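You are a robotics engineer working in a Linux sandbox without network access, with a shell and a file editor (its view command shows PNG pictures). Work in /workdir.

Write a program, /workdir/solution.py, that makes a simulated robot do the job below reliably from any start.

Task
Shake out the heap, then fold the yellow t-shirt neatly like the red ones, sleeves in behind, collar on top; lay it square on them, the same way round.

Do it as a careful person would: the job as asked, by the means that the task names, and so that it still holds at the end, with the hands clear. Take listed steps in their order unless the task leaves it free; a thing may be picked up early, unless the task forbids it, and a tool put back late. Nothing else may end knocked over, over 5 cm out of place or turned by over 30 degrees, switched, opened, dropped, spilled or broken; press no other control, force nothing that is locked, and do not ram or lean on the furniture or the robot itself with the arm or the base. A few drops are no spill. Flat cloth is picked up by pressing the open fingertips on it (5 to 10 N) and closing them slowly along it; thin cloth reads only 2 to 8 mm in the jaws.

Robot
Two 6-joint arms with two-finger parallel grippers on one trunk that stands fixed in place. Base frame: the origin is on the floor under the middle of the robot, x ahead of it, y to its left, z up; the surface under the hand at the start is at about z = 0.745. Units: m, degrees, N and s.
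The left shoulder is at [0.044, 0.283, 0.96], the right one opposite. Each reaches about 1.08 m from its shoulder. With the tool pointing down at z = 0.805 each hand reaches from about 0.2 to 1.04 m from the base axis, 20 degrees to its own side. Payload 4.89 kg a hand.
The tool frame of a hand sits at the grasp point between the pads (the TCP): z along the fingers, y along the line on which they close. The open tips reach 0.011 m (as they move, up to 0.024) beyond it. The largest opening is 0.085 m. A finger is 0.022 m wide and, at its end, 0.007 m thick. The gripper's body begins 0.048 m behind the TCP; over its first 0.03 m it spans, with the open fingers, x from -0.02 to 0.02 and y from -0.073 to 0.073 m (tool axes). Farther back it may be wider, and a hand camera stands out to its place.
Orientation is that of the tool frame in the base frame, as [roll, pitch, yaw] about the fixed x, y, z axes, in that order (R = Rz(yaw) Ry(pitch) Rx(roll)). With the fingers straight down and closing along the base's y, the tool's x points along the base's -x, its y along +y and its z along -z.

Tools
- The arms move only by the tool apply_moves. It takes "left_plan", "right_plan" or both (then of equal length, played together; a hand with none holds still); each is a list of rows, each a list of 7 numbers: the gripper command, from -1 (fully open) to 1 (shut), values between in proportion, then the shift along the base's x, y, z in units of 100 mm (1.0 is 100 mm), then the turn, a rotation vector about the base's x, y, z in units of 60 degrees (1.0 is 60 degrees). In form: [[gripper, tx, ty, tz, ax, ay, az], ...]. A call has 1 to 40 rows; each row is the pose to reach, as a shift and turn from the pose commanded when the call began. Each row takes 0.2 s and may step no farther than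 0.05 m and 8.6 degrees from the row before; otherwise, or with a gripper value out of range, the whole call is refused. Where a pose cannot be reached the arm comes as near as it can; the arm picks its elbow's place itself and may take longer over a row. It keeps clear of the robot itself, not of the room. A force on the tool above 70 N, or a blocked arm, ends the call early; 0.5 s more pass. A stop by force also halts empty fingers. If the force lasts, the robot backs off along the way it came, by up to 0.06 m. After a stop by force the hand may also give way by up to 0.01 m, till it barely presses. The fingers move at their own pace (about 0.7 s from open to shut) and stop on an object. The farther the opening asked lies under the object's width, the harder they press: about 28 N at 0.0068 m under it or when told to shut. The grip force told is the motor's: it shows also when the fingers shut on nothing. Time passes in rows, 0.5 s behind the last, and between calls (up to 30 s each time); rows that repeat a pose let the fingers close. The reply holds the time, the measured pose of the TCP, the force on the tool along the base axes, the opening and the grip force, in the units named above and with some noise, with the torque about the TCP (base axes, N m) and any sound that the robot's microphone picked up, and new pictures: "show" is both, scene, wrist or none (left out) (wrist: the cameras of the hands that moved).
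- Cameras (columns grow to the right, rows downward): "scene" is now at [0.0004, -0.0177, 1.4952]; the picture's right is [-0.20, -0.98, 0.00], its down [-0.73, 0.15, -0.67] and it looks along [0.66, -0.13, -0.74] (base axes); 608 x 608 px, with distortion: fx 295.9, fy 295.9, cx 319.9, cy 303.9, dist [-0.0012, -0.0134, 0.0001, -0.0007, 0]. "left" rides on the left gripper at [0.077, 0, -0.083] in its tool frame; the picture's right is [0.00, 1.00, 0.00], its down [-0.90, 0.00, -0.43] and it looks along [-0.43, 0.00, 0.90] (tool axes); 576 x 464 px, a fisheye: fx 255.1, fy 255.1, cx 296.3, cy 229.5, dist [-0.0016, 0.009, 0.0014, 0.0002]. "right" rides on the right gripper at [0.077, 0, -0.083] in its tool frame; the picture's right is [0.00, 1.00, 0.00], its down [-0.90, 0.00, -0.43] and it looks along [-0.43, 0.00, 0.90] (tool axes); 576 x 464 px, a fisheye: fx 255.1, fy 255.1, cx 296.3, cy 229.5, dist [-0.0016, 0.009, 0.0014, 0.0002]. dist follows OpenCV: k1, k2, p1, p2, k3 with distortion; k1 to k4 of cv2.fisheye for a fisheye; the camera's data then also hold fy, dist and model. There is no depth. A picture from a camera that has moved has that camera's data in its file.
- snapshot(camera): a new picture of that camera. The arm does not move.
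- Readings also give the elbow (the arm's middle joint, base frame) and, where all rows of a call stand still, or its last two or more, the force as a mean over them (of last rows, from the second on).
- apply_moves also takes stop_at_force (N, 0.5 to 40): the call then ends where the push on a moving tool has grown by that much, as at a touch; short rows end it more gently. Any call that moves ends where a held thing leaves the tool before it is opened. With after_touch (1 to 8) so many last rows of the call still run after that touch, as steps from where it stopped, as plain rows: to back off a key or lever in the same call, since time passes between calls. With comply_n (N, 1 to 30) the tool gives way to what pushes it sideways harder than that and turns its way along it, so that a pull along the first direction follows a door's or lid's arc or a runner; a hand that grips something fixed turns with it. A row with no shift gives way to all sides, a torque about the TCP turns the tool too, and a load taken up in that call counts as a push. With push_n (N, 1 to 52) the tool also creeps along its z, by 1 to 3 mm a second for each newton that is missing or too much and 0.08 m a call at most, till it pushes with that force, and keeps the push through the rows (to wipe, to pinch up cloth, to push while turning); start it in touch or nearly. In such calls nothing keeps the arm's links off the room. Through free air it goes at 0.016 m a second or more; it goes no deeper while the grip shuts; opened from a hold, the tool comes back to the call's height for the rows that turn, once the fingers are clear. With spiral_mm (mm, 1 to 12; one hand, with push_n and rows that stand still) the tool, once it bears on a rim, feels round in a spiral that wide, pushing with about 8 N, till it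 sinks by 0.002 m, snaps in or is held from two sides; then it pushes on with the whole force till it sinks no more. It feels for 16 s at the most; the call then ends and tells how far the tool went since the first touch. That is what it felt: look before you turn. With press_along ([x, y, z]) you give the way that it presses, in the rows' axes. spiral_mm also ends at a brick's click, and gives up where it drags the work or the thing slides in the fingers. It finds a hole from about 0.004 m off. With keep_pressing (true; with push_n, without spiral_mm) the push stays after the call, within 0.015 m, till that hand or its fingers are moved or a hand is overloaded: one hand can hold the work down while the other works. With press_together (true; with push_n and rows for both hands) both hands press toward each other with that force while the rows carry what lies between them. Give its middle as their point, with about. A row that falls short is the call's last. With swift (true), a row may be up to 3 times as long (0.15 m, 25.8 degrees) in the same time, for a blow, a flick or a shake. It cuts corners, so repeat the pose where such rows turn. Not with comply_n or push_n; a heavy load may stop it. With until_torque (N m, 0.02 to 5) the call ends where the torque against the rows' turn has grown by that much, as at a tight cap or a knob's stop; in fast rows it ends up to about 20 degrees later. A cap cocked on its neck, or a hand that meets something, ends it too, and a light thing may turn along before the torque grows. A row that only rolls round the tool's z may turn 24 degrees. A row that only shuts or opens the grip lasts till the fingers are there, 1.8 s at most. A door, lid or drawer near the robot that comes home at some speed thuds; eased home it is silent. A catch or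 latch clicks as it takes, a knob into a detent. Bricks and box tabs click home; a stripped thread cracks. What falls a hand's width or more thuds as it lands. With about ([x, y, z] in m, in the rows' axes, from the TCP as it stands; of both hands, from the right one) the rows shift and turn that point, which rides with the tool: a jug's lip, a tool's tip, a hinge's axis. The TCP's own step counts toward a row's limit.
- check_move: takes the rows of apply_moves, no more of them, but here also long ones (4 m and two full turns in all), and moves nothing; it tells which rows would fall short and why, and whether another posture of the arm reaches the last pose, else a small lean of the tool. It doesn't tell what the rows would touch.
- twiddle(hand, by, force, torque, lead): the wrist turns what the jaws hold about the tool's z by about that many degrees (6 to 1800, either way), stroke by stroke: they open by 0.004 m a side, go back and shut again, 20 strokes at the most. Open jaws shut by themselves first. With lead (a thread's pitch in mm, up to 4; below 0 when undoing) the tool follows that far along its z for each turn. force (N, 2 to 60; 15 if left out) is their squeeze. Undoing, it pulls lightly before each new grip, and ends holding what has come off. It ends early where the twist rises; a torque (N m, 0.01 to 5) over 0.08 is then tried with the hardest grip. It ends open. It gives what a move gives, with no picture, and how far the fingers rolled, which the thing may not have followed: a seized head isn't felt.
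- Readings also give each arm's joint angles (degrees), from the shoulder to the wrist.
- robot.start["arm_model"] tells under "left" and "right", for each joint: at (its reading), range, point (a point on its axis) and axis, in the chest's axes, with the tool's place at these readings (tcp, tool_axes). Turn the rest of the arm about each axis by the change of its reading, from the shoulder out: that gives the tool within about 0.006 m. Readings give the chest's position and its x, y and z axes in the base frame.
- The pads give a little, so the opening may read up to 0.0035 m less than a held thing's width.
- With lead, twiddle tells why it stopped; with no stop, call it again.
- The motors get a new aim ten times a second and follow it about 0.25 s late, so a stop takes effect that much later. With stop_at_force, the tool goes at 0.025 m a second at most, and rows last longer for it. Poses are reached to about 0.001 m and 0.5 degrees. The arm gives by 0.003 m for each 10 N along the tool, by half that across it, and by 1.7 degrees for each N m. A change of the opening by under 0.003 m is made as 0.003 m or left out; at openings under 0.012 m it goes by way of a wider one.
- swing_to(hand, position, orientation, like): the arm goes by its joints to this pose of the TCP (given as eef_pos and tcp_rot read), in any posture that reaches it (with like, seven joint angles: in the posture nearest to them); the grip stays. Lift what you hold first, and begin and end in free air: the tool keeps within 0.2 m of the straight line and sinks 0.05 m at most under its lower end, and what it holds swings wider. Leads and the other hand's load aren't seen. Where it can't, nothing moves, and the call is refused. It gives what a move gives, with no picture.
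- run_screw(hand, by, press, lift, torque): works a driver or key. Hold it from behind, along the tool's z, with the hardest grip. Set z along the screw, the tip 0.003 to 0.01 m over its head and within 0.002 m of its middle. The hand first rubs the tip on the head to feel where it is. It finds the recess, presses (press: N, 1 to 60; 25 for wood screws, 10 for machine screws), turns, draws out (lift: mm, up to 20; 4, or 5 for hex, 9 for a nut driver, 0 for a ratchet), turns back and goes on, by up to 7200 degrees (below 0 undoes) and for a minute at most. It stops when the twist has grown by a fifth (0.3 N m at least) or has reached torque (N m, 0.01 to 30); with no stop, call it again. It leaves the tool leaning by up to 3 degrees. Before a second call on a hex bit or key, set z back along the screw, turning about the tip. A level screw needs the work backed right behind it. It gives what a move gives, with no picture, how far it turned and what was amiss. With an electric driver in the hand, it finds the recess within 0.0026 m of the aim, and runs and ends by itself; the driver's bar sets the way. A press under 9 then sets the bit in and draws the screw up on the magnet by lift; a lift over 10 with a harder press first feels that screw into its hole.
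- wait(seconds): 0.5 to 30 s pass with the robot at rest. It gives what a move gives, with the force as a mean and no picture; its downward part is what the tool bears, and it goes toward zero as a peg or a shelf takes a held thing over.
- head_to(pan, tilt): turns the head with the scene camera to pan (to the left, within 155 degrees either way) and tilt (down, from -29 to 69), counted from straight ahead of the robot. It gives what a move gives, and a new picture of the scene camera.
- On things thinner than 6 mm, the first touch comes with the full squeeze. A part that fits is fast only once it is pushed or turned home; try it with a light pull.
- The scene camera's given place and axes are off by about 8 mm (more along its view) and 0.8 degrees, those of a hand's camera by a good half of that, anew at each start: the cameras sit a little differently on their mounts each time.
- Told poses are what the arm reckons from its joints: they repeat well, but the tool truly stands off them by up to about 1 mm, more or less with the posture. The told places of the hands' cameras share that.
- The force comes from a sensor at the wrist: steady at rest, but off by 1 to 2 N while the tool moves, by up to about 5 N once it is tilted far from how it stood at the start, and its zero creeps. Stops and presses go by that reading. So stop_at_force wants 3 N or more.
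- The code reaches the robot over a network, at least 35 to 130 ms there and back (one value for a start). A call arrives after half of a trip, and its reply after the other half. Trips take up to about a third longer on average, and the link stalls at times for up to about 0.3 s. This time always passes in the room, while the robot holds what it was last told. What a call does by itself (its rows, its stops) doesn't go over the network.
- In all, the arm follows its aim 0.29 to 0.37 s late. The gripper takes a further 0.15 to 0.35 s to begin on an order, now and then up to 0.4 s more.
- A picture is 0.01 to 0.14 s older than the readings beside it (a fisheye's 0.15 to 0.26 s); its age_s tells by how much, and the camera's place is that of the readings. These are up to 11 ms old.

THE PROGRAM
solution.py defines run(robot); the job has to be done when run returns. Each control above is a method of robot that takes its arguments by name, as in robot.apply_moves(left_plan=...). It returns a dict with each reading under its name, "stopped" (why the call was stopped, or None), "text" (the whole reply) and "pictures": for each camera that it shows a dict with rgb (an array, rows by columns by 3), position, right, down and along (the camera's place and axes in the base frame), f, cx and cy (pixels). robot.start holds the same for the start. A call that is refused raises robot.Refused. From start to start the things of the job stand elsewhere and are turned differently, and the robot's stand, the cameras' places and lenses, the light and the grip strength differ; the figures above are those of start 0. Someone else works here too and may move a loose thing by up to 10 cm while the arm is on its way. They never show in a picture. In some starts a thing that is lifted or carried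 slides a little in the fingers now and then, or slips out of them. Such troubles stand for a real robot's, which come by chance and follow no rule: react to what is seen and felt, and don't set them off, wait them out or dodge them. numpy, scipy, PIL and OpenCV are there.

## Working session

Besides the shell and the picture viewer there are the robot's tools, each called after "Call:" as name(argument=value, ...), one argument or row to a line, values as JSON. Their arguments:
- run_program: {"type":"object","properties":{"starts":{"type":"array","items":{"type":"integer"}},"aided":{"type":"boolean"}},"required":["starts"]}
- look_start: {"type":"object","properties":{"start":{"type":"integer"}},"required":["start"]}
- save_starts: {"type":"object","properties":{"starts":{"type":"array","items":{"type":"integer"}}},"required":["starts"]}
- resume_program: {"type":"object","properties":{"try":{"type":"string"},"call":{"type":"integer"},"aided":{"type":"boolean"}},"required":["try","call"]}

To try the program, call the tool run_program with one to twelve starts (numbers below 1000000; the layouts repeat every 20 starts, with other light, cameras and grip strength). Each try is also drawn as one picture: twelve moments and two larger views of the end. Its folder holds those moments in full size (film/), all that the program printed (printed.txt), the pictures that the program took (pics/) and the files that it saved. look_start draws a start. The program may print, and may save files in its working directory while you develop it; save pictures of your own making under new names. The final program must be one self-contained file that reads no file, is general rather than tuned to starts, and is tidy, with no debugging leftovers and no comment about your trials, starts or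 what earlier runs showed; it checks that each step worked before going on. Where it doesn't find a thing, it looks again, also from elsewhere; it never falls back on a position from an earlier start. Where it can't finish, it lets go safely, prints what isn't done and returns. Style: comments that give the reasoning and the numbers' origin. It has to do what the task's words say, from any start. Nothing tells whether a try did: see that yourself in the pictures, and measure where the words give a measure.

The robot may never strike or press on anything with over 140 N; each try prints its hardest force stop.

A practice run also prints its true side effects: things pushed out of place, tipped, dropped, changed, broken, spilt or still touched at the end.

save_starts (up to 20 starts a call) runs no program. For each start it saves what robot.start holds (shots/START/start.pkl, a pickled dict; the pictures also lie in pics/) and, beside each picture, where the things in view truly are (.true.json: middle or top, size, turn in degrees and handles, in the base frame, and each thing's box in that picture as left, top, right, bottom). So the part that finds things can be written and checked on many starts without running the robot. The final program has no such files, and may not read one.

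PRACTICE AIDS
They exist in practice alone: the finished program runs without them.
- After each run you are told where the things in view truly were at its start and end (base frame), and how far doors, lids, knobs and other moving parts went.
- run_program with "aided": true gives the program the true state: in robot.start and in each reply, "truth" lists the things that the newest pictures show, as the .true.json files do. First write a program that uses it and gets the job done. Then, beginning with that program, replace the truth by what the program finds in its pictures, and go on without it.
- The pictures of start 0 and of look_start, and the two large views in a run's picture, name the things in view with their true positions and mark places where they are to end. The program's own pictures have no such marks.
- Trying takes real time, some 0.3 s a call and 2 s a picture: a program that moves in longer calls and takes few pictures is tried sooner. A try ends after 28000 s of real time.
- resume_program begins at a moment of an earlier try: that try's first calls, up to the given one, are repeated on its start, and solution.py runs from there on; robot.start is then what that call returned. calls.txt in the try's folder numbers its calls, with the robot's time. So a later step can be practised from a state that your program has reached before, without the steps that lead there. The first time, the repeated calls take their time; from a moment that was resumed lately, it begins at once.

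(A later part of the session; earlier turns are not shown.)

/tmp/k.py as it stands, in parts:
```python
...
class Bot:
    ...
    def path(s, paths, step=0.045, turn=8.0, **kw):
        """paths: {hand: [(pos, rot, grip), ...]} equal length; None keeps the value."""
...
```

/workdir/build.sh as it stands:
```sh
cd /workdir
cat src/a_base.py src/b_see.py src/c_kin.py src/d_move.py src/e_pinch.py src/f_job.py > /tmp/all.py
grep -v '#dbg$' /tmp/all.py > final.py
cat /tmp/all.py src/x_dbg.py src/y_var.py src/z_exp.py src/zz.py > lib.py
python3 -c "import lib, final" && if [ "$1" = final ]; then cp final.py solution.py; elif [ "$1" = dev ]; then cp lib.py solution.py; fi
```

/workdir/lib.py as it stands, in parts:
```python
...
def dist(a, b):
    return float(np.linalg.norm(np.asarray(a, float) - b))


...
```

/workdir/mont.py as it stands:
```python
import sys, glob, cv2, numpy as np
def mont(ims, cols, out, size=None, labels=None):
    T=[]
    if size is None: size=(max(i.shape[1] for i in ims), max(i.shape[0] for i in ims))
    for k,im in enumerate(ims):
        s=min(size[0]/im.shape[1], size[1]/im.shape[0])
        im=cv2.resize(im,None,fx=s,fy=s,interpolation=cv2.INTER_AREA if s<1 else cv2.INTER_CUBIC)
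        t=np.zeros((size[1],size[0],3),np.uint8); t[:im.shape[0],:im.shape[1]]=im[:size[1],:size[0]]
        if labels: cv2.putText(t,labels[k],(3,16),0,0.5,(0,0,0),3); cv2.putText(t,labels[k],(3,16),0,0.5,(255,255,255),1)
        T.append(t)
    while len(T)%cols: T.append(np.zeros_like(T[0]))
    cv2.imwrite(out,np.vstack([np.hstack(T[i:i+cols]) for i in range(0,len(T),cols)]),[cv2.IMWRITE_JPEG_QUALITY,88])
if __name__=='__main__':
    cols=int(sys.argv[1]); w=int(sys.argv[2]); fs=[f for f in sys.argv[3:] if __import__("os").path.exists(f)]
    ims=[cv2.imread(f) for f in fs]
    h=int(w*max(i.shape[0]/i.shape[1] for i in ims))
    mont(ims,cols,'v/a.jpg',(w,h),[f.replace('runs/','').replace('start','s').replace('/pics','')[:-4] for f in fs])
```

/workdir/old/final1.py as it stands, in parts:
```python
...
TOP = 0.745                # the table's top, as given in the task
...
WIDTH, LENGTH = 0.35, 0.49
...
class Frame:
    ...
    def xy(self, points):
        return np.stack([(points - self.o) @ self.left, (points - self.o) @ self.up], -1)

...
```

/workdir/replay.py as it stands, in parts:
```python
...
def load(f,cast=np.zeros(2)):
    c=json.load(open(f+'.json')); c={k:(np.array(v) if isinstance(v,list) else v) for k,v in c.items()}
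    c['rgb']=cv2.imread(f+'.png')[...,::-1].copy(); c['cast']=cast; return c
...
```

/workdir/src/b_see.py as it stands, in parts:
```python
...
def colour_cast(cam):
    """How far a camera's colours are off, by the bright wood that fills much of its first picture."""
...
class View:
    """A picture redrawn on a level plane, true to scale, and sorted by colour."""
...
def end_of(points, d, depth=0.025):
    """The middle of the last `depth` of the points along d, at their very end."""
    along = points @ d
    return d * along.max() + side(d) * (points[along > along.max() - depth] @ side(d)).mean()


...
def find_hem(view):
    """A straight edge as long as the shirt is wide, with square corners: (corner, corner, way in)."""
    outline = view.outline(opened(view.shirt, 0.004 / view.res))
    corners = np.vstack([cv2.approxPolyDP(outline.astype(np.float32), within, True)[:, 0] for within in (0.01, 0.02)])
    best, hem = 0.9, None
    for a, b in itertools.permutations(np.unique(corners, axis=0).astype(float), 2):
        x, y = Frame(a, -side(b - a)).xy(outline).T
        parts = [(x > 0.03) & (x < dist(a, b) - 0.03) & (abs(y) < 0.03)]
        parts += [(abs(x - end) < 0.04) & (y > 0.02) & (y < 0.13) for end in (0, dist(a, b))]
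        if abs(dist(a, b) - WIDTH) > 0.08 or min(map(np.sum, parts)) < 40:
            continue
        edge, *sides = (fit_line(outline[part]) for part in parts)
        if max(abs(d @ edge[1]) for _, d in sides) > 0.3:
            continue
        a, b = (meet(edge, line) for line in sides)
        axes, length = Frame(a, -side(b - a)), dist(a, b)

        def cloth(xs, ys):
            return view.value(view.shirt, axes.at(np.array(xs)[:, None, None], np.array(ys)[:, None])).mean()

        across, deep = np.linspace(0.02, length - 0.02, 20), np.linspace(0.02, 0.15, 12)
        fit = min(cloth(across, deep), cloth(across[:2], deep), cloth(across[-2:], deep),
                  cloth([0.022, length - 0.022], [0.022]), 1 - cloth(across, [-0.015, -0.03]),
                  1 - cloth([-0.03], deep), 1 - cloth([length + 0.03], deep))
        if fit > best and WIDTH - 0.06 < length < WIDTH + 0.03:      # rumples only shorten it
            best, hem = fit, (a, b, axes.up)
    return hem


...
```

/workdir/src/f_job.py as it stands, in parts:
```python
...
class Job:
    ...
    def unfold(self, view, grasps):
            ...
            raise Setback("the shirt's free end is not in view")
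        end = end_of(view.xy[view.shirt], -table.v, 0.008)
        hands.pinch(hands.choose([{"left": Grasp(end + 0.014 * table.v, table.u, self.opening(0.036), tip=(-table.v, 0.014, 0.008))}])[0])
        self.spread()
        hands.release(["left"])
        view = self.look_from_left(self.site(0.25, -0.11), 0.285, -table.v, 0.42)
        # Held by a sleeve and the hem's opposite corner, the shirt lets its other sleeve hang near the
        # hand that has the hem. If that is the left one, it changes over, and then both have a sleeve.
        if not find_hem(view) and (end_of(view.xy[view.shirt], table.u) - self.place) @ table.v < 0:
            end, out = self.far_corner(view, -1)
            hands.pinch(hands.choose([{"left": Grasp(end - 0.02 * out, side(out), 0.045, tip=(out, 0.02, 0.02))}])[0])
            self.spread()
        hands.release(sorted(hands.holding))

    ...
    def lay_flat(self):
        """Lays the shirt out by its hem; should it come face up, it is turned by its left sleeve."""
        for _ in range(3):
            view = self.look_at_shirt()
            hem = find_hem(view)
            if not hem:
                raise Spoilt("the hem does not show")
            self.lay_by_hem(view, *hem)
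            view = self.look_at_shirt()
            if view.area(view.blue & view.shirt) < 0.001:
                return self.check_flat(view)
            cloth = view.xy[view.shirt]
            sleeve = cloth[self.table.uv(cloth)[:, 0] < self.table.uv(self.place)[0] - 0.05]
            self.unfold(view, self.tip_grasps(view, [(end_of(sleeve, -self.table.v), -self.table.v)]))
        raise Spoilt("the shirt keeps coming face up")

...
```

```bash
cd /workdir; d=runs/050_start2089; ls $d/pics | grep png | sort -n | tr '\n' ' '; echo; python3 - <<'E'
import glob,json,numpy as np
np.set_printoptions(precision=3,suppress=True)
for f in sorted(glob.glob('runs/050_start2089/pics/*.json'),key=lambda f:int(f.split('/')[-1].split('_')[0])):
    n=int(f.split('/')[-1].split('_')[0])
    if 330<n<480:
        c=json.load(open(f)); print(f.split('/')[-1],np.array(c['position']),np.array(c['along']))
E
```

```text
000_left.png 000_right.png 000_scene.png 001_left.png 001_right.png 003_left.png 003_right.png 005_left.png 005_right.png 006_left.png 006_right.png 008_right.png 019_left.png 020_left.png 034_left.png 036_left.png 052_left.png 052_right.png 053_left.png 053_right.png 055_right.png 067_left.png 069_left.png 082_left.png 084_left.png 084_right.png 086_left.png 086_right.png 087_right.png 098_left.png 099_left.png 111_left.png 114_left.png 114_right.png 115_left.png 115_right.png 116_right.png 126_left.png 127_left.png 140_left.png 141_left.png 154_left.png 154_right.png 156_left.png 156_right.png 157_right.png 166_left.png 167_left.png 178_left.png 181_left.png 181_right.png 182_left.png 182_right.png 185_left.png 185_right.png 186_right.png 196_left.png 197_left.png 209_left.png 211_left.png 211_right.png 212_left.png 212_right.png 213_right.png 224_left.png 225_left.png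 237_left.png 239_left.png 239_right.png 240_left.png 240_right.png 251_left.png 251_right.png 253_right.png 260_left.png 261_left.png 274_left.png 276_left.png 276_right.png 278_left.png 278_right.png 281_left.png 281_right.png 282_right.png 291_left.png 291_right.png 292_right.png 303_left.png 304_left.png 315_left.png 317_left.png 317_right.png 318_left.png 318_right.png 319_right.png 327_left.png 329_left.png 339_left.png 341_left.png 341_right.png 342_left.png 342_right.png 343_right.png 353_left.png 354_left.png 365_left.png 367_left.png 367_right.png 368_left.png 368_right.png 369_right.png 379_left.png 380_left.png 390_left.png 391_left.png 403_left.png 403_right.png 404_left.png 404_right.png 405_right.png 414_left.png 415_left.png 426_left.png 428_left.png 428_right.png 429_left.png 429_right.png 432_left.png 432_right.png 433_right.png 442_left.png 443_left.png 454_left.png 456_left.png 456_right.png 457_left.png 457_right.png 458_right.png 468_left.png 469_left.png 478_left.png 480_left.png 480_right.png 481_left.png 481_right.png 482_right.png 491_left.png 492_left.png 502_left.png 504_left.png 504_right.png 505_left.png 505_right.png 506_right.png 517_left.png 518_left.png 528_left.png 530_left.png 530_right.png 531_left.png 531_right.png 532_left.png 532_right.png 543_left.png 543_right.png 544_right.png 552_left.png 553_left.png 568_left.png 570_left.png 570_right.png 571_left.png 571_right.png 574_left.png 574_right.png 575_right.png 584_left.png 585_left.png 596_left.png 598_left.png 598_right.png 599_left.png 599_right.png 600_right.png 610_left.png 611_left.png 620_left.png 623_left.png 623_right.png 624_left.png 624_right.png 625_right.png 635_left.png 636_left.png 646_left.png 648_left.png 648_right.png 649_left.png 649_right.png 650_right.png 660_left.png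 661_left.png 672_left.png 674_left.png 674_right.png 675_left.png 675_right.png 676_left.png 676_right.png 687_left.png 687_right.png 688_right.png 697_left.png 698_left.png 708_left.png 709_left.png 720_left.png 720_right.png 721_left.png 721_right.png 722_left.png 722_right.png 733_left.png 733_right.png 734_left.png 734_right.png 743_left.png 743_right.png 745_right.png 754_left.png 754_right.png 756_right.png 
339_left.json [ 0.552 -0.206  1.118] [ 0.589 -0.177 -0.788]
341_right.json [ 0.653 -0.397  1.227] [ 0.431 -0.005 -0.902]
341_left.json [ 0.524 -0.06   1.176] [ 0.433 -0.007 -0.902]
342_left.json [ 0.524 -0.06   1.176] [ 0.433 -0.007 -0.901]
342_right.json [ 0.548 -0.405  1.228] [ 0.431 -0.005 -0.902]
343_right.json [ 0.497 -0.769  0.929] [ 0.122  0.414 -0.902]
353_left.json [ 0.66  -0.124  1.022] [ 0.122 -0.563 -0.818]
354_left.json [ 0.694 -0.137  0.91 ] [-0.001 -0.584 -0.812]
365_left.json [ 0.553 -0.205  1.119] [ 0.586 -0.177 -0.791]
367_right.json [ 0.653 -0.395  1.227] [ 0.433 -0.003 -0.901]
367_left.json [ 0.524 -0.06   1.177] [ 0.43  -0.005 -0.903]
368_right.json [ 0.545 -0.378  1.227] [ 0.434 -0.001 -0.901]
368_left.json [ 0.524 -0.061  1.176] [ 0.431 -0.005 -0.902]
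369_right.json [ 0.506 -0.745  0.929] [ 0.113  0.416 -0.902]
379_left.json [ 0.66  -0.124  1.022] [ 0.123 -0.567 -0.815]
380_left.json [ 0.666 -0.146  0.926] [-0.008 -0.434 -0.901]
390_left.json [ 0.552 -0.205  1.118] [ 0.589 -0.176 -0.789]
391_left.json [ 0.586 -0.291  0.887] [ 0.734  0.19  -0.652]
403_right.json [ 0.653 -0.396  1.227] [ 0.43  -0.001 -0.903]
403_left.json [ 0.524 -0.059  1.176] [ 0.426 -0.009 -0.905]
404_left.json [ 0.525 -0.06   1.177] [ 0.425 -0.008 -0.905]
404_right.json [ 0.488 -0.325  1.227] [ 0.434  0.001 -0.901]
405_right.json [ 0.496 -0.709  0.929] [ 0.035  0.43  -0.902]
414_left.json [ 0.658 -0.124  1.023] [ 0.124 -0.561 -0.819]
415_left.json [ 0.714 -0.161  0.885] [-0.006 -0.769 -0.639]
426_left.json [ 0.553 -0.205  1.119] [ 0.582 -0.177 -0.794]
428_left.json [ 0.524 -0.06   1.177] [ 0.428 -0.006 -0.903]
428_right.json [ 0.654 -0.396  1.228] [ 0.423  0.001 -0.906]
429_right.json [ 0.498 -0.391  1.226] [ 0.429  0.003 -0.903]
429_left.json [ 0.524 -0.06   1.177] [ 0.428 -0.006 -0.903]
432_left.json [ 0.524 -0.06   1.177] [ 0.429 -0.006 -0.903]
432_right.json [ 0.499 -0.391  1.227] [ 0.427  0.003 -0.904]
433_right.json [ 0.514 -0.728  0.929] [ 0.055  0.428 -0.902]
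442_left.json [ 0.659 -0.125  1.022] [ 0.12  -0.561 -0.819]
443_left.json [ 0.753 -0.132  0.863] [-0.003 -0.869 -0.494]
454_left.json [ 0.552 -0.206  1.119] [ 0.584 -0.18  -0.792]
456_right.json [ 0.654 -0.396  1.227] [ 0.428  0.003 -0.904]
456_left.json [ 0.524 -0.06   1.177] [ 0.425 -0.006 -0.905]
457_left.json [ 0.524 -0.061  1.177] [ 0.424 -0.006 -0.905]
457_right.json [ 0.534 -0.389  1.226] [ 0.431  0.004 -0.902]
458_right.json [ 0.614 -0.427  0.929] [ 0.383 -0.189 -0.904]
468_left.json [ 0.658 -0.125  1.023] [ 0.123 -0.561 -0.819]
469_left.json [ 0.615 -0.196  0.919] [ 0.    -0.509 -0.861]
478_left.json [ 0.553 -0.207  1.119] [ 0.58  -0.172 -0.796]
```

```bash
cd /workdir; d=runs/050_start2089; sed -n 278,292p $d/calls.txt; python3 - <<'E'
import cv2,json,numpy as np
from mont import mont
d='runs/050_start2089/pics/'
fs=['274_left','278_right','281_right','282_right','291_right','292_right']
for f in fs:
    c=json.load(open(d+f+'.json')); print(f,np.round(c['position'],3),np.round(c['along'],2))
mont([cv2.imread(d+f+'.png') for f in fs],3,'v/a.jpg',(576,464),fs)
E
```

```text
278 721.5 s apply_moves
279 723.3 s apply_moves
280 724.2 s apply_moves
281 726.0 s apply_moves
282 726.9 s apply_moves
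283 729.5 s apply_moves
284 732.7 s apply_moves
285 735.0 s apply_moves
286 738.3 s apply_moves
287 742.2 s apply_moves
288 744.3 s apply_moves
289 748.2 s apply_moves
290 749.6 s apply_moves
291 754.0 s apply_moves
292 756.3 s apply_moves
274_left [ 0.553 -0.205  1.118] [ 0.59 -0.18 -0.79]
278_right [ 0.534 -0.485  1.228] [ 0.42  0.   -0.91]
281_right [ 0.534 -0.485  1.228] [ 0.42  0.   -0.91]
282_right [ 0.506 -0.145  0.929] [ 0.08 -0.42 -0.91]
291_right [ 0.533 -0.484  1.226] [ 0.43  0.   -0.9 ]
292_right [ 0.501 -0.144  0.929] [ 0.09 -0.42 -0.9 ]
```

View /workdir/v/a.jpg

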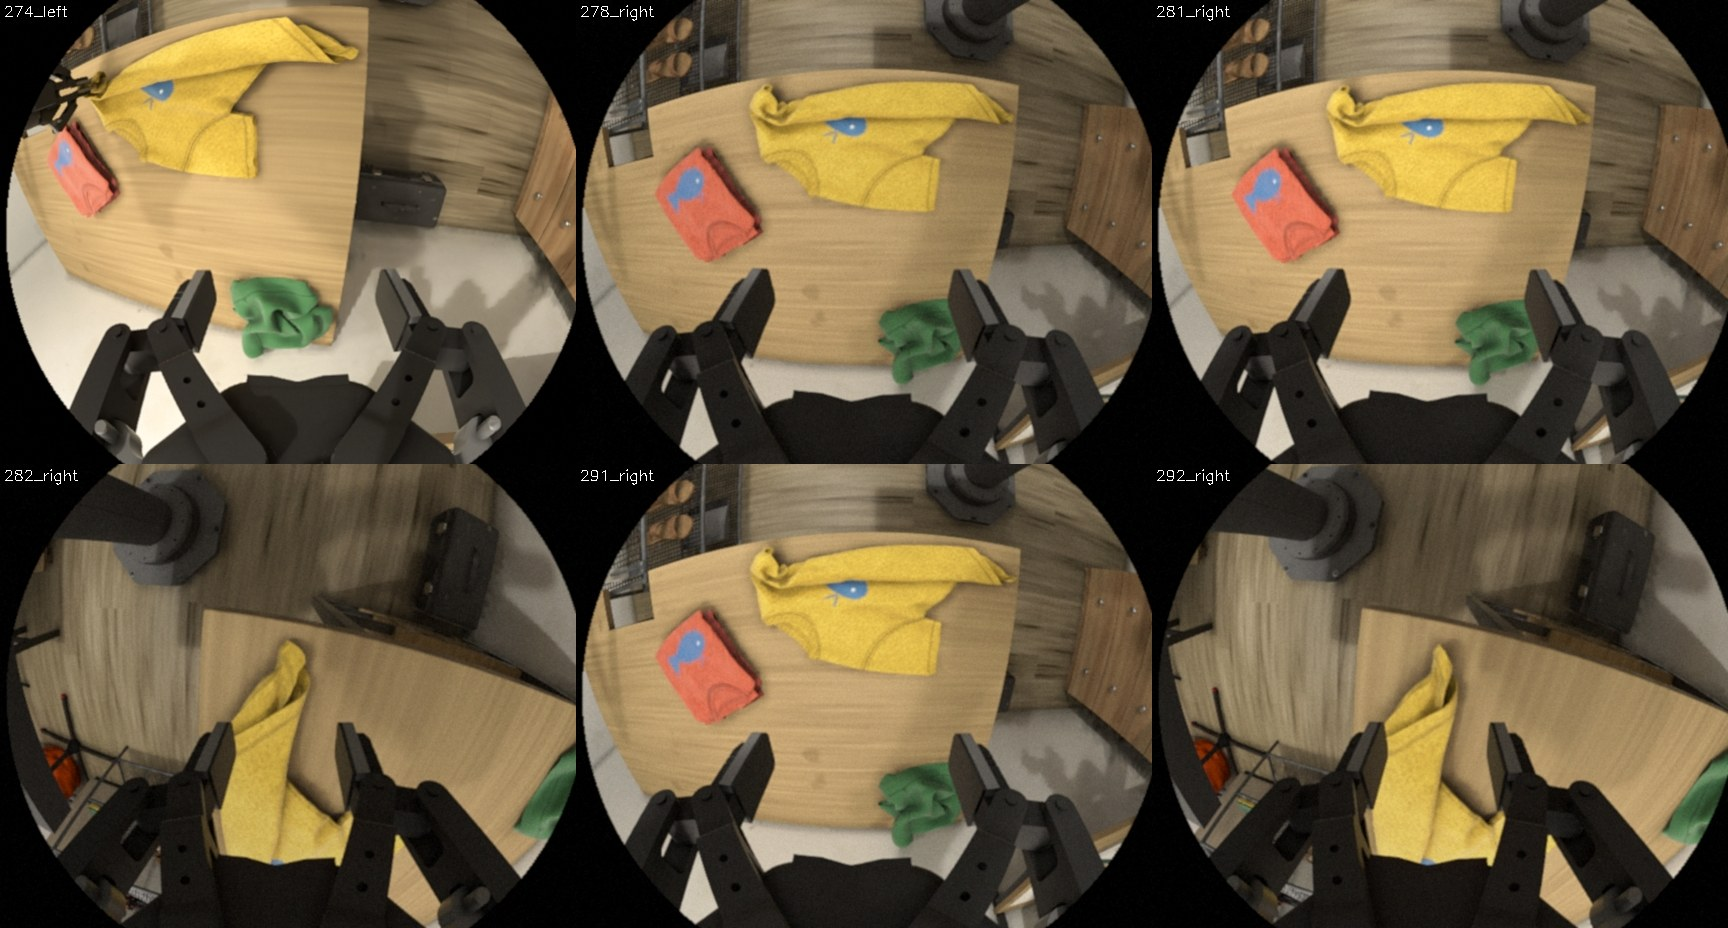

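```bash
cd /workdir; grep -l "passed its limit" runs/*/printed.txt; grep -B3 "passed its limit" runs/04*/printed.txt runs/03*/printed.txt | cut -c1-220 | head -40; cat src/d_move.py
```

```text
runs/016_start26/printed.txt
runs/016_start36/printed.txt
runs/017_start27/printed.txt
runs/030_start36/printed.txt
runs/049_start1069/printed.txt
runs/050_start2089/printed.txt
runs/049_start1069/printed.txt-Setback in fetch_pile: the shirt is not folded neatly
runs/049_start1069/printed.txt-Setback in fetch_pile: the shirt is not folded neatly
runs/049_start1069/printed.txt-Setback in shake_out: a pinch caught too little cloth
runs/049_start1069/printed.txt:While letting go: stopped in row 3 (left hand): the force on the tool passed its limit at 76 N (the readings are from after the stop); the commanded pose is now the measured one
--
runs/030_start36/printed.txt:Setback in lay_flat: stopped in row 1 (left hand): the force on the tool passed its limit at 70 N (the readings are from after the stop); the commanded pose is now the measured one
# ---------------------------------------------------------------------------------------- moving

SHUT, OPEN = 0.0, 0.085
EMPTY = 0.001              # jaws that are shut on nothing read under this


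class Arms:
    """Moves the fingertips through goals, and watches that they get there and keep the cloth."""

    def __init__(self, robot):
        self.robot, self.reply, self.table = robot, robot.start, None
        self.aim = {h: self.measured(h) for h in HANDS}
        self.width = {h: self.reply[h + "_gripper_width"] for h in HANDS}
        self.holding = set()
        self.cast = {name: colour_cast(cam) for name, cam in self.reply["pictures"].items()}

    def picture(self, name, reply=None):
        return dict((reply or self.reply)["pictures"][name], cast=self.cast[name])

    def measured(self, hand):
        return np.array(self.reply[hand + "_eef_pos"]), Rot.from_euler("xyz", self.reply[hand + "_tcp_rot"], degrees=True)

    def now(self, hand):
        """The pose last commanded, as a Goal."""
        tcp, turn = self.aim[hand]
        z = turn.apply(Z)
        lean = unit(z[:2]) * np.degrees(np.arccos(np.clip(-z[2], -1, 1)))
        upright = Rot.from_rotvec([-lean[1], lean[0], 0], degrees=True) * turn
        return Goal(tcp + TIP * z, upright.apply([0, 1, 0])[:2], None, lean)

    def moved(self, hand, shift, width=None):
        now = self.now(hand)
        return Goal(now.p + shift, now.across, width, now.lean, give=20)

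    def lift_force(self, hand):
        return self.reply[hand + "_wrist_force"][2]

    def has_cloth(self, hand):
        return self.reply[hand + "_gripper_width"] > EMPTY

    def send(self, rows, **options):
        """Plays rows {hand: [(TCP, orientation, opening)]}, at most 40 to a call."""
        for first in range(0, len(next(iter(rows.values()))), 40):
            part = {h: rows[h][first:first + 40] for h in rows}
            plans = {h + "_plan": [[float(np.clip(1 - 2 * width / OPEN, -1, 1)), *((tcp - self.aim[h][0]) * 10).tolist(),
                                    *((turn * self.aim[h][1].inv()).as_rotvec(degrees=True) / 60).tolist()]
                                   for tcp, turn, width in part[h]] for h in part}
            try:
                self.reply = self.robot.apply_moves(**plans, **options)
            except self.robot.Refused as refusal:
                raise Setback(f"a move was refused: {refusal}")
            stopped, short = self.reply["stopped"], False
            for h in part:
                tcp, turn, self.width[h] = part[h][-1]
                reached = self.measured(h)
                off = dist(tcp, reached[0]) > 0.015 or (reached[1] * turn.inv()).magnitude() > 0.1
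                self.aim[h] = reached if stopped or off else (tcp, turn)
                short |= off
            dbg_move(self, part, short)  #dbg
            lost = {h for h in self.holding if not self.has_cloth(h)}
            if lost:
                self.holding -= lost
                raise Setback("the cloth slipped out of the fingers")
            if stopped and "as much as was asked" in stopped:       # the touch that was felt for
                return
            if stopped or short:
                raise Setback(stopped or "an arm fell short of its pose")

    def run(self, keys, step=0.045, **options):
        """Goes in straight lines through keys [{hand: Goal}], leaning just as they say."""
        hands = list(keys[0])
        rows, width, before = {h: [] for h in hands}, dict(self.width), {h: self.now(h) for h in hands}
        for key in keys:
            yaw = {h: angle(before[h].across, key[h].across) for h in hands}
            # A row may step 0.05 m and 8.6 degrees.
            n = int(np.ceil(max(max(1, dist(key[h].p, before[h].p) / step,
                                    (abs(np.degrees(yaw[h])) + dist(key[h].lean, before[h].lean)) / 8) for h in hands)))
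            for h in hands:
                a, b = before[h], key[h]
                width[h] = width[h] if b.width is None else b.width
                for t in np.arange(1, n + 1) / n:
                    turn = tool(turned(a.across, t * yaw[h]), a.lean + t * (b.lean - a.lean))
                    rows[h].append((a.p + t * (b.p - a.p) - TIP * turn.apply(Z), turn, width[h]))
            before = key
        self.send(rows, **options)

    def yaw_between(self, hand, a, b):
        """The turn from goal a to goal b, taken the way round that the last joint's range allows."""
        rolls = [posture(hand, g.p, tool(g.across, g.lean), self.table)[2][0] for g in (a, b)]
        yaw = angle(a.across, b.across)
        return yaw + 2 * np.pi * np.round((np.radians(rolls[1] - rolls[0]) - yaw) / (2 * np.pi))

    def standing(self, hands):
        return [posture(h, self.now(h).p, self.aim[h][1], self.table)[1] for h in hands]

    def weigh(self, steps):
        """For steps [{hand: Goal}] on their own: the keys, the worst strain and the mean cost."""
        keys, strains, costs = [], [], []
        standing = self.standing(self.holding - set(steps[0]))     # an empty hand can make way
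        for goals in steps:
            leans, strain, cost = best_leans(goals, self.table, standing, keys[-1] if keys else {})
            keys.append({h: Goal(g.p, g.across, g.width, leans[h]) for h, g in goals.items()})
            strains.append(strain)
            costs.append(strain + cost)
        return keys, max(strains), np.mean(costs)

    def go(self, steps, **options):
        """Goes through the steps, choosing the leans anew every 0.12 m or 50 degrees on the way."""
        hands = list(steps[0])
        standing = self.standing(set(HANDS) - set(hands))
        keys = [{h: self.now(h) for h in hands}]
        worst = 0  #dbg
        for goals in steps:
            before = keys[-1]
            yaw = {h: self.yaw_between(h, before[h], goals[h]) for h in hands}
            n = 1 + int(max(max(dist(goals[h].p, before[h].p) / 0.12, abs(yaw[h]) / 0.9) for h in hands))
            last = best_leans(goals, self.table, standing, {})[0] if n > 1 else None
            between = [{h: Goal(a.p + t * (goals[h].p - a.p), turned(a.across, t * yaw[h]), goals[h].width,
                                a.lean + t * (last[h] - a.lean)) for h, a in before.items()} for t in np.arange(1, n) / n]
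            for part in between + [goals]:
                leans = best_leans(part, self.table, standing, keys[-1])[0]
                worst = max(worst, dbg_strain(self, part, leans, standing))  #dbg
                keys.append({h: Goal(g.p, g.across, g.width, leans[h]) for h, g in part.items()})
        if worst > 0.6: note("   strain", float(worst), len(keys), dbg_terms(self, keys[1:]))  #dbg
        self.run(keys[1:], **options)

    def shift(self, shifts, width=None, **options):
        self.run([{h: self.moved(h, d, width) for h, d in shifts.items()}], **options)

    def rising(self, hands, z):
        """The step, if one is needed, that takes the hands straight up to z."""
        lacking = {h: max(0, z - self.now(h).p[2]) for h in hands}
        return [{h: self.moved(h, lacking[h] * Z) for h in hands}] if max(lacking.values()) > 0.02 else []

    def release(self, hands, opening=0.03):
        """Near the table, leaning fingers rise as they open, or the lower one would dig in."""
        self.holding -= set(hands)
        self.shift({h: self.now(h).dip(opening) * (self.now(h).p[2] < PILE_TOP) * Z for h in hands}, opening)

    def shake(self, hands, stroke):
        """Two swift strokes to and fro; each turning pose is repeated so that it isn't cut."""
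        self.send({h: [(self.aim[h][0] + k * at(stroke, 0), self.aim[h][1], SHUT) for k in (1, 1, 0, 0, 1, 1, 0, 0, 0)]
                   for h in hands}, swift=True)
```

```bash
cd /workdir; ls -d runs/03* runs/04* runs/05* | wc -l; python3 - <<'E'
import pickle,numpy as np,cv2
from lib import *
from mont import mont
S=pickle.load(open('h5.pkl','rb'))
for s in S:
    R=s[1]
    if R['0'] and (not R['A'] or dist(R['A'][0],R['0'][0])+dist(R['A'][1],R['0'][1])>0.012):
        print(s[0],[np.round(np.array(R[k]),3).tolist() if R[k] else None for k in '0A'])
E
```

```text
148
runs/033_start116/pics/189_right.png [[[0.741, -0.359], [0.471, -0.183], [0.543, 0.839]], [[0.742, -0.358], [0.463, -0.192], [0.511, 0.859]]]
runs/033_start116/pics/241_right.png [[[0.472, -0.082], [0.695, 0.12], [0.673, -0.74]], [[0.683, 0.136], [0.908, -0.087], [-0.703, -0.711]]]
runs/034_start136/pics/235_right.png [[[0.434, -0.066], [0.684, 0.132], [0.622, -0.783]], [[0.672, 0.147], [0.896, -0.126], [-0.773, -0.634]]]
runs/034_start136/pics/247_right.png [[[0.747, 0.188], [0.986, -0.044], [-0.698, -0.716]], [[0.998, -0.029], [0.791, -0.291], [-0.784, 0.621]]]
runs/034_start136/pics/254_right.png [[[0.748, 0.189], [0.986, -0.044], [-0.7, -0.714]], [[0.998, -0.029], [0.789, -0.29], [-0.782, 0.624]]]
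runs/034_start63/pics/188_right.png [[[0.461, 0.032], [0.752, -0.001], [-0.113, -0.994]], [[0.762, 0.021], [0.746, -0.312], [-0.999, 0.046]]]
runs/050_start2089/pics/721_right.png [[[0.429, -0.223], [0.762, -0.272], [-0.146, -0.989]], [[0.768, -0.252], [0.746, -0.6], [-0.998, 0.061]]]
```

```bash
cd /workdir; python3 - <<'E'
p='src/b_see.py'; s=open(p).read()
old=s[s.index("        across, deep = np.linspace(0.02, length - 0.02, 20)"):s.index("        if fit > best and WIDTH - 0.06")]
new='''        # The sides need be straight for 0.1 m only; farther in they may well be pleated.
        across, deep, near = np.linspace(0.02, length - 0.02, 20), np.linspace(0.02, 0.15, 12), np.linspace(0.02, 0.1, 12)
        fit = min(cloth(across, deep), cloth(across[:2], near), cloth(across[-2:], near),
                  cloth([0.022, length - 0.022], [0.022]), 1 - cloth(across, [-0.015, -0.03]),
                  1 - cloth([-0.03], near), 1 - cloth([length + 0.03], near))
'''
open(p,'w').write(s.replace(old,new))
p='src/f_job.py'; s=open(p).read()
old='''        if not find_hem(view) and (end_of(view.xy[view.shirt], table.u) - self.place) @ table.v < 0:
'''
new='''        cloth = view.xy[view.shirt]
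        if not find_hem(view) and (end_of(cloth, table.u) - cloth.mean(0)) @ table.v < 0:
'''
assert old in s
open(p,'w').write(s.replace(old,new))
E
sh build.sh final; diff old/final1.py solution.py; cp solution.py old/final2.py; cp -r src old/src13; python3 - <<'E'
from replay import *
for f in ['runs/050_start2089/pics/034_left','runs/049_start1069/pics/325_left','runs/050_start2080/pics/034_left']:
    import os
    if not os.path.exists(f+'.png'): continue
    h=f.split('_')[-1]; d=f.split('/pics')[0]
    cam=load(f,colour_cast(load(f'{d}/pics/000_{h}'))); z=cam['position'][2]; o=cam['position']+cam['along']*(TOP-z)/cam['along'][2]
    v=View(cam,o[:2]*0.3+0.7*cam['position'][:2],0.45,0.002,TOP+.004); print(f,find_hem(v))
E
```

```text
328,329c328,330
<         across, deep = np.linspace(0.02, length - 0.02, 20), np.linspace(0.02, 0.15, 12)
<         fit = min(cloth(across, deep), cloth(across[:2], deep), cloth(across[-2:], deep),
---
>         # The sides need be straight for 0.1 m only; farther in they may well be pleated.
>         across, deep, near = np.linspace(0.02, length - 0.02, 20), np.linspace(0.02, 0.15, 12), np.linspace(0.02, 0.1, 12)
>         fit = min(cloth(across, deep), cloth(across[:2], near), cloth(across[-2:], near),
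331c332
<                   1 - cloth([-0.03], deep), 1 - cloth([length + 0.03], deep))
---
>                   1 - cloth([-0.03], near), 1 - cloth([length + 0.03], near))
1036c1037,1038
<         if not find_hem(view) and (end_of(view.xy[view.shirt], table.u) - self.place) @ table.v < 0:
---
>         cloth = view.xy[view.shirt]
>         if not find_hem(view) and (end_of(cloth, table.u) - cloth.mean(0)) @ table.v < 0:
runs/050_start2089/pics/034_left (array([ 0.77086051, -0.254337  ]), array([ 0.740438  , -0.59525016]), array([-0.99604189,  0.08888508]))
runs/049_start1069/pics/325_left (array([ 0.76662704, -0.21490278]), array([ 0.74857379, -0.55418025]), array([-0.9985873 ,  0.05313572]))
```

Call:
run_program(
  starts=[2101,2102,2092,2093,2094,2095,2096,2097,2098,2099,2109,2110],
)

```text
start 2101: the program ran to its end; ended at 284 s after 100 calls; force stops 0; side effects: none; picture: runs/051_start2101/film.png
truly, at the start (base frame, m): yellow t-shirt middle [0.79, 0.119, 0.777], its own corners (two of the hem, then the upper outer ends) [[0.768, 0.175, 0.746], [0.817, 0.126, 0.746], [0.784, 0.012, 0.749], [0.756, 0.09, 0.746]], the middle of its top edge [0.758, 0.103, 0.804], 18% lying open; folded red t-shirt middle [0.675, -0.451, 0.776], turned -103.0 degrees; folded red t-shirt middle [0.685, -0.453, 0.755], turned -105.0 degrees
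truly, at the end (base frame, m): yellow t-shirt middle [0.671, -0.44, 0.797], its own corners (two of the hem, then the upper outer ends) [[0.78, -0.454, 0.796], [0.752, -0.552, 0.791], [0.665, -0.525, 0.805], [0.689, -0.376, 0.795]], the middle of its top edge [0.789, -0.455, 0.797], 28% lying open; folded red t-shirt middle [0.669, -0.441, 0.776], turned -108.0 degrees; folded red t-shirt middle [0.675, -0.452, 0.755], turned -109.0 degrees
truly, parts that move: white mailer left inner wall turns from 90 (shut) to 0 (open) degrees: 0 at the start, 0 to 0 on the way, 0 at the end
The yellow shirt lies folded on the pile.

start 2102: the program ran to its end; ended at 277 s after 99 calls; force stops 0; side effects: none; picture: runs/051_start2102/film.png
truly, at the start (base frame, m): yellow t-shirt middle [0.743, -0.103, 0.777], its own corners (two of the hem, then the upper outer ends) [[0.712, -0.05, 0.746], [0.768, -0.091, 0.746], [0.753, -0.209, 0.749], [0.713, -0.137, 0.746]], the middle of its top edge [0.713, -0.123, 0.804], 18% lying open; folded red t-shirt middle [0.665, -0.529, 0.776], turned -116.0 degrees; folded red t-shirt middle [0.675, -0.525, 0.755], turned -118.0 degrees
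truly, at the end (base frame, m): yellow t-shirt middle [0.658, -0.511, 0.798], its own corners (two of the hem, then the upper outer ends) [[0.798, -0.521, 0.795], [0.745, -0.599, 0.802], [0.657, -0.544, 0.791], [0.68, -0.44, 0.795]], the middle of its top edge [0.75, -0.567, 0.792], 28% lying open; folded red t-shirt middle [0.664, -0.519, 0.776], turned -121.0 degrees; folded red t-shirt middle [0.67, -0.523, 0.755], turned -122.0 degrees
truly, parts that move: white mailer left inner wall turns from 90 (shut) to 0 (open) degrees: 0 at the start, 0 to 0 on the way, 0 at the end
The yellow shirt lies folded on the pile.

start 2092: the program ran to its end; ended at 281 s after 98 calls; force stops 0; side effects: none; picture: runs/051_start2092/film.png
truly, at the start (base frame, m): yellow t-shirt middle [0.541, -0.096, 0.777], its own corners (two of the hem, then the upper outer ends) [[0.509, -0.043, 0.746], [0.565, -0.084, 0.746], [0.552, -0.202, 0.748], [0.511, -0.13, 0.746]], the middle of its top edge [0.511, -0.117, 0.804], 18% lying open; switch base leaflet middle [0.829, 0.312, 1.213], turned -90.0 degrees; green shorts middle [0.851, -0.085, 0.776], its own corners (two of the hem, then the upper outer ends) [[0.888, -0.116, 0.746], [0.925, -0.019, 0.747], [0.734, -0.02, 0.747], [0.809, -0.139, 0.747]], the middle of its top edge [0.75, -0.172, 0.746], 22% lying open
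truly, at the end (base frame, m): yellow t-shirt middle [0.393, -0.61, 0.798], its own corners (two of the hem, then the upper outer ends) [[0.479, -0.622, 0.803], [0.467, -0.709, 0.793], [0.395, -0.712, 0.796], [0.406, -0.575, 0.795]], the middle of its top edge [0.51, -0.638, 0.788], 29% lying open; folded red t-shirt middle [0.401, -0.607, 0.776], turned -113.0 degrees; folded red t-shirt middle [0.408, -0.611, 0.755], turned -114.0 degrees
truly, parts that move: white mailer left inner wall turns from 90 (shut) to 0 (open) degrees: 0 at the start, 0 to 0 on the way, 0 at the end
The yellow shirt lies folded on the pile.

start 2093: the program ran to its end; ended at 536 s after 196 calls; force stops 0; side effects: none; picture: runs/051_start2093/film.png
truly, at the start (base frame, m): yellow t-shirt middle [0.551, -0.036, 0.777], its own corners (two of the hem, then the upper outer ends) [[0.513, 0.012, 0.746], [0.574, -0.021, 0.746], [0.576, -0.14, 0.748], [0.526, -0.074, 0.746]], the middle of its top edge [0.524, -0.06, 0.804], 18% lying open; switch base leaflet middle [0.879, 0.362, 1.213], turned -90.0 degrees
truly, at the end (base frame, m): yellow t-shirt middle [0.417, -0.539, 0.797], its own corners (two of the hem, then the upper outer ends) [[0.541, -0.527, 0.803], [0.519, -0.608, 0.797], [0.409, -0.639, 0.797], [0.414, -0.52, 0.791]], the middle of its top edge [0.533, -0.536, 0.801], 28% lying open; folded red t-shirt middle [0.426, -0.532, 0.776], turned -98.0 degrees; folded red t-shirt middle [0.436, -0.536, 0.755], turned -101.0 degrees
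truly, parts that move: white mailer left inner wall turns from 90 (shut) to 0 (open) degrees: 0 at the start, 0 to 0 on the way, 0 at the end
Setback in fetch_pile: the shirt is not folded neatly
The yellow shirt lies folded on the pile.

start 2094: the program ran to its end; ended at 248 s after 93 calls; force stops 0; side effects: none; picture: runs/051_start2094/film.png
truly, at the start (base frame, m): yellow t-shirt middle [0.683, 0.228, 0.777], its own corners (two of the hem, then the upper outer ends) [[0.662, 0.285, 0.746], [0.709, 0.234, 0.746], [0.674, 0.121, 0.748], [0.647, 0.2, 0.746]], the middle of its top edge [0.65, 0.213, 0.804], 18% lying open; folded red t-shirt middle [0.619, -0.375, 0.776], turned -70.0 degrees; folded red t-shirt middle [0.628, -0.363, 0.755], turned -73.0 degrees; switch base leaflet middle [0.979, 0.562, 1.213], turned -90.0 degrees
truly, at the end (base frame, m): yellow t-shirt middle [0.622, -0.384, 0.797], its own corners (two of the hem, then the upper outer ends) [[0.736, -0.307, 0.786], [0.762, -0.382, 0.794], [0.661, -0.453, 0.797], [0.614, -0.357, 0.791]], the middle of its top edge [0.716, -0.349, 0.793], 28% lying open; folded red t-shirt middle [0.619, -0.375, 0.776], turned -70.0 degrees; folded red t-shirt middle [0.628, -0.363, 0.755], turned -73.0 degrees
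truly, parts that move: white mailer left inner wall turns from 90 (shut) to 0 (open) degrees: 0 at the start, 0 to 0 on the way, 0 at the end
The yellow shirt lies folded on the pile.

start 2095: the program ran to its end; ended at 292 s after 100 calls; force stops 0; side effects: none; picture: runs/051_start2095/film.png
truly, at the start (base frame, m): yellow t-shirt middle [0.744, -0.054, 0.777], its own corners (two of the hem, then the upper outer ends) [[0.708, -0.004, 0.746], [0.767, -0.041, 0.746], [0.763, -0.159, 0.749], [0.717, -0.091, 0.746]], the middle of its top edge [0.716, -0.077, 0.804], 18% lying open; folded red t-shirt middle [0.687, -0.619, 0.776], turned -105.0 degrees; switch base leaflet middle [1.079, 0.312, 1.213], turned -90.0 degrees
truly, at the end (base frame, m): yellow t-shirt middle [0.687, -0.606, 0.798], its own corners (two of the hem, then the upper outer ends) [[0.822, -0.611, 0.796], [0.766, -0.679, 0.802], [0.652, -0.692, 0.799], [0.722, -0.507, 0.797]], the middle of its top edge [0.793, -0.64, 0.793], 28% lying open; folded red t-shirt middle [0.687, -0.606, 0.776], turned -109.0 degrees; folded red t-shirt middle [0.694, -0.617, 0.755], turned -110.0 degrees
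truly, parts that move: white mailer left inner wall turns from 90 (shut) to 0 (open) degrees: 0 at the start, 0 to 0 on the way, 0 at the end
The yellow shirt lies folded on the pile.

start 2096: the program ran to its end; ended at 288 s after 98 calls; force stops 0; side effects: none; picture: runs/051_start2096/film.png
truly, at the start (base frame, m): yellow t-shirt middle [0.75, 0.051, 0.777], its own corners (two of the hem, then the upper outer ends) [[0.695, 0.077, 0.746], [0.764, 0.075, 0.746], [0.819, -0.03, 0.749], [0.745, 0.006, 0.746]], the middle of its top edge [0.738, 0.018, 0.804], 18% lying open; switch base leaflet middle [0.648, 0.524, 1.213], turned -45.0 degrees
truly, at the end (base frame, m): yellow t-shirt middle [0.963, -0.371, 0.797], its own corners (two of the hem, then the upper outer ends) [[0.978, -0.248, 0.797], [1.099, -0.299, 0.791], [1.016, -0.385, 0.798], [0.904, -0.346, 0.795]], the middle of its top edge [1.007, -0.27, 0.803], 28% lying open; folded red t-shirt middle [0.956, -0.355, 0.776], turned -29.0 degrees; folded red t-shirt middle [0.964, -0.343, 0.755], turned -30.0 degrees
truly, parts that move: white mailer left inner wall turns from 90 (shut) to 0 (open) degrees: 0 at the start, 0 to 0 on the way, 0 at the end
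The yellow shirt lies folded on the pile.

start 2097: the program ran to its end; ended at 286 s after 99 calls; force stops 0; side effects: none; picture: runs/051_start2097/film.png
truly, at the start (base frame, m): yellow t-shirt middle [0.747, -0.134, 0.777], its own corners (two of the hem, then the upper outer ends) [[0.738, -0.073, 0.746], [0.774, -0.133, 0.746], [0.717, -0.236, 0.748], [0.706, -0.154, 0.746]], the middle of its top edge [0.712, -0.142, 0.804], 18% lying open; folded red t-shirt middle [0.639, -0.628, 0.776], turned -92.0 degrees; switch base leaflet middle [1.029, 0.262, 1.213], turned -90.0 degrees; folded red t-shirt middle [0.648, -0.626, 0.755], turned -94.0 degrees
truly, at the end (base frame, m): yellow t-shirt middle [0.634, -0.623, 0.797], its own corners (two of the hem, then the upper outer ends) [[0.763, -0.581, 0.796], [0.757, -0.677, 0.794], [0.65, -0.7, 0.802], [0.614, -0.603, 0.791]], the middle of its top edge [0.743, -0.627, 0.794], 29% lying open; folded red t-shirt middle [0.633, -0.62, 0.776], turned -93.0 degrees; folded red t-shirt middle [0.642, -0.629, 0.755], turned -95.0 degrees
truly, parts that move: white mailer left inner wall turns from 90 (shut) to 0 (open) degrees: 0 at the start, 0 to 0 on the way, 0 at the end
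The yellow shirt lies folded on the pile.

start 2098: the program ran to its end; ended at 906 s after 318 calls; force stops 0; side effects: none; picture: runs/051_start2098/film.png
truly, at the start (base frame, m): yellow t-shirt middle [0.739, 0.029, 0.777], its own corners (two of the hem, then the upper outer ends) [[0.679, 0.039, 0.746], [0.746, 0.055, 0.746], [0.826, -0.032, 0.749], [0.745, -0.016, 0.746]], the middle of its top edge [0.735, -0.007, 0.804], 18% lying open; switch base leaflet middle [0.648, 0.524, 1.213], turned -45.0 degrees; folded red t-shirt middle [0.938, -0.377, 0.776], turned -63.0 degrees
truly, at the end (base frame, m): yellow t-shirt middle [0.928, -0.389, 0.797], its own corners (two of the hem, then the upper outer ends) [[1.044, -0.323, 0.795], [1.064, -0.371, 0.796], [0.96, -0.428, 0.795], [0.886, -0.327, 0.795]], the middle of its top edge [1.014, -0.334, 0.798], 28% lying open; folded red t-shirt middle [0.925, -0.374, 0.776], turned -66.0 degrees; folded red t-shirt middle [0.938, -0.375, 0.755], turned -66.0 degrees
truly, parts that move: white mailer left outer wall turns from 90 (shut) to 0 (open) degrees: -0 at the start, -0 to -0 on the way, -0 at the end; white mailer left inner wall turns from 90 (shut) to 0 (open) degrees: 0 at the start, 0 to 0 on the way, 0 at the end
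Setback in fold_right_side: a pinch caught too little cloth
While letting go: an arm fell short of its pose
Setback in fetch_pile: the shirt is not folded neatly
Setback in lay_flat: the hem does not show
The yellow shirt lies folded on the pile.

start 2099: the program ran to its end; ended at 274 s after 102 calls; force stops 0; side effects: none; picture: runs/051_start2099/film.png
truly, at the start (base frame, m): yellow t-shirt middle [0.741, 0.004, 0.777], its own corners (two of the hem, then the upper outer ends) [[0.726, 0.063, 0.746], [0.768, 0.008, 0.746], [0.721, -0.101, 0.749], [0.703, -0.02, 0.746]], the middle of its top edge [0.706, -0.008, 0.804], 18% lying open
truly, at the end (base frame, m): yellow t-shirt middle [0.684, -0.485, 0.797], its own corners (two of the hem, then the upper outer ends) [[0.804, -0.425, 0.789], [0.802, -0.543, 0.793], [0.693, -0.533, 0.8], [0.667, -0.388, 0.805]], the middle of its top edge [0.801, -0.481, 0.791], 28% lying open; folded red t-shirt middle [0.686, -0.479, 0.776], turned -82.0 degrees; folded red t-shirt middle [0.698, -0.476, 0.755], turned -84.0 degrees
truly, parts that move: white mailer left inner wall turns from 90 (shut) to 0 (open) degrees: 0 at the start, 0 to 0 on the way, 0 at the end
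The yellow shirt lies folded on the pile.

start 2109: the program ran to its end; ended at 340 s after 115 calls; force stops 0; side effects: none; picture: runs/051_start2109/film.png
truly, at the start (base frame, m): yellow t-shirt middle [0.771, -0.343, 0.777], its own corners (two of the hem, then the upper outer ends) [[0.77, -0.282, 0.746], [0.799, -0.345, 0.746], [0.729, -0.441, 0.749], [0.729, -0.358, 0.746]], the middle of its top edge [0.735, -0.347, 0.804], 18% lying open
truly, at the end (base frame, m): yellow t-shirt middle [0.692, -0.857, 0.796], its own corners (two of the hem, then the upper outer ends) [[0.794, -0.76, 0.795], [0.841, -0.884, 0.793], [0.708, -0.879, 0.796], [0.673, -0.773, 0.798]], the middle of its top edge [0.792, -0.814, 0.793], 30% lying open; folded red t-shirt middle [0.694, -0.847, 0.776], turned -66.0 degrees; folded red t-shirt middle [0.704, -0.848, 0.755], turned -67.0 degrees
truly, parts that move: white mailer left inner wall turns from 90 (shut) to 0 (open) degrees: 0 at the start, 0 to 0 on the way, 0 at the end
The yellow shirt lies folded on the pile.

start 2110: the program ran to its end; ended at 275 s after 95 calls; force stops 0; side effects: none; picture: runs/051_start2110/film.png
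truly, at the start (base frame, m): yellow t-shirt middle [0.61, 0.265, 0.777], its own corners (two of the hem, then the upper outer ends) [[0.597, 0.324, 0.746], [0.637, 0.267, 0.746], [0.585, 0.161, 0.749], [0.57, 0.242, 0.746]], the middle of its top edge [0.575, 0.255, 0.804], 18% lying open; folded red t-shirt middle [0.428, -0.213, 0.776], turned -104.0 degrees; folded red t-shirt middle [0.438, -0.214, 0.755], turned -107.0 degrees
truly, at the end (base frame, m): yellow t-shirt middle [0.431, -0.211, 0.797], its own corners (two of the hem, then the upper outer ends) [[0.57, -0.195, 0.783], [0.549, -0.302, 0.791], [0.441, -0.253, 0.797], [0.458, -0.152, 0.796]], the middle of its top edge [0.527, -0.235, 0.793], 30% lying open; folded red t-shirt middle [0.428, -0.213, 0.776], turned -104.0 degrees; folded red t-shirt middle [0.438, -0.214, 0.755], turned -107.0 degrees
truly, parts that move: white mailer left inner wall turns from 90 (shut) to 0 (open) degrees: 0 at the start, 0 to 0 on the way, 0 at the end
The yellow shirt lies folded on the pile.
```

```bash
cd /workdir; cat > truth_051.txt <<'E'
{2101:((0.671,-0.44),(0.669,-0.441,-108),(0.675,-0.452,-109)),
2102:((0.658,-0.511),(0.664,-0.519,-121),(0.67,-0.523,-122)),
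2092:((0.393,-0.61),(0.401,-0.607,-113),(0.408,-0.611,-114)),
2093:((0.417,-0.539),(0.426,-0.532,-98),(0.436,-0.536,-101)),
2094:((0.622,-0.384),(0.619,-0.375,-70),(0.628,-0.363,-73)),
2095:((0.687,-0.606),(0.687,-0.606,-109),(0.694,-0.617,-110)),
2096:((0.963,-0.371),(0.956,-0.355,-29),(0.964,-0.343,-30)),
2097:((0.634,-0.623),(0.633,-0.62,-93),(0.642,-0.629,-95)),
2098:((0.928,-0.389),(0.925,-0.374,-66),(0.938,-0.375,-66)),
2099:((0.684,-0.485),(0.686,-0.479,-82),(0.698,-0.476,-84)),
2109:((0.692,-0.857),(0.694,-0.847,-66),(0.704,-0.848,-67)),
2110:((0.431,-0.211),(0.428,-0.213,-104),(0.438,-0.214,-107))}
E
cat judge.py; python3 judge.py 051
```

```text
"""Last picture of each try, with the true red shirts' outlines and the packet's measures."""
from replay import *
from mont import mont
run=sys.argv[1]; T=ast.literal_eval(open(f'truth_{run}.txt').read()); ims=[];L=[]
for n,(yel,top,bot) in T.items():
    d=f'runs/{run}_start{n}'
    cam=load(sorted(glob.glob(d+'/pics/*_right.png'))[-1][:-4],colour_cast(load(d+'/pics/000_right')))
    reds=[Frame(r[:2],heading(np.radians(r[2]+90)),np.array([.215,.244])) for r in (top,bot)]
    v=View(cam,top[:2],0.42,0.002,PILE_TOP+0.015); p=find_folded(v,v.shirt)
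    fine=View(cam,top[:2],0.17,0.001,PILE_TOP+0.015,reds[0].up)
    im=fine.rgb[...,::-1].copy(); cv2.polylines(im,[fine.pixel(reds[0].corners()).round().astype(np.int32)],True,(255,0,0),1)
    def edges(r):
        c=r.xy(np.array(yel)); return (abs(c)+abs(p.size-r.size)/2).max().round(3)
    print(n,'size',p.size.round(3),'turn %.1f'%np.degrees(angle(reds[0].up,p.up)),'out %.3f fill %.3f'%(p.sticks_out,p.fill),'true middle off',reds[0].xy(np.array(yel)).round(3),'worst edge top/bottom',edges(reds[0]),edges(reds[1]))
    ims.append(im);L.append(str(n))
mont(ims,4,'v/a.jpg',(400,400),L)
2101 size [0.225 0.237] turn 3.0 out 0.008 fill 0.936 true middle off [0.002 0.002] worst edge top/bottom 0.007 0.015
2102 size [0.214 0.239] turn 5.2 out 0.006 fill 0.975 true middle off [ 0.004 -0.009] worst edge top/bottom 0.012 0.019
2092 size [0.215 0.232] turn 2.8 out 0.006 fill 0.959 true middle off [-0.006 -0.006] worst edge top/bottom 0.012 0.02
2093 size [0.212 0.237] turn -0.5 out 0.010 fill 0.962 true middle off [-0.008 -0.008] worst edge top/bottom 0.011 0.021
2094 size [0.198 0.235] turn -1.8 out 0.006 fill 0.979 true middle off [-0.009 -0.   ] worst edge top/bottom 0.018 0.027
2095 size [0.208 0.232] turn -0.7 out 0.007 fill 0.970 true middle off [0. 0.] worst edge top/bottom 0.006 0.016
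2096 size [0.219 0.228] turn 1.9 out 0.008 fill 0.957 true middle off [-0.014 -0.011] worst edge top/bottom 0.018 0.033
2097 size [0.21  0.237] turn -2.1 out 0.004 fill 0.985 true middle off [-0.003  0.001] worst edge top/bottom 0.005 0.012
2098 size [0.2   0.241] turn -2.8 out 0.004 fill 0.973 true middle off [-0.015 -0.003] worst edge top/bottom 0.023 0.016
2099 size [0.209 0.229] turn -5.1 out 0.007 fill 0.992 true middle off [-0.006 -0.003] worst edge top/bottom 0.01 0.022
2109 size [0.213 0.236] turn -1.1 out 0.004 fill 0.987 true middle off [-0.008 -0.006] worst edge top/bottom 0.01 0.018
2110 size [0.22  0.234] turn 0.6 out 0.009 fill 0.932 true middle off [0.003 0.002] worst edge top/bottom 0.007 0.013
```

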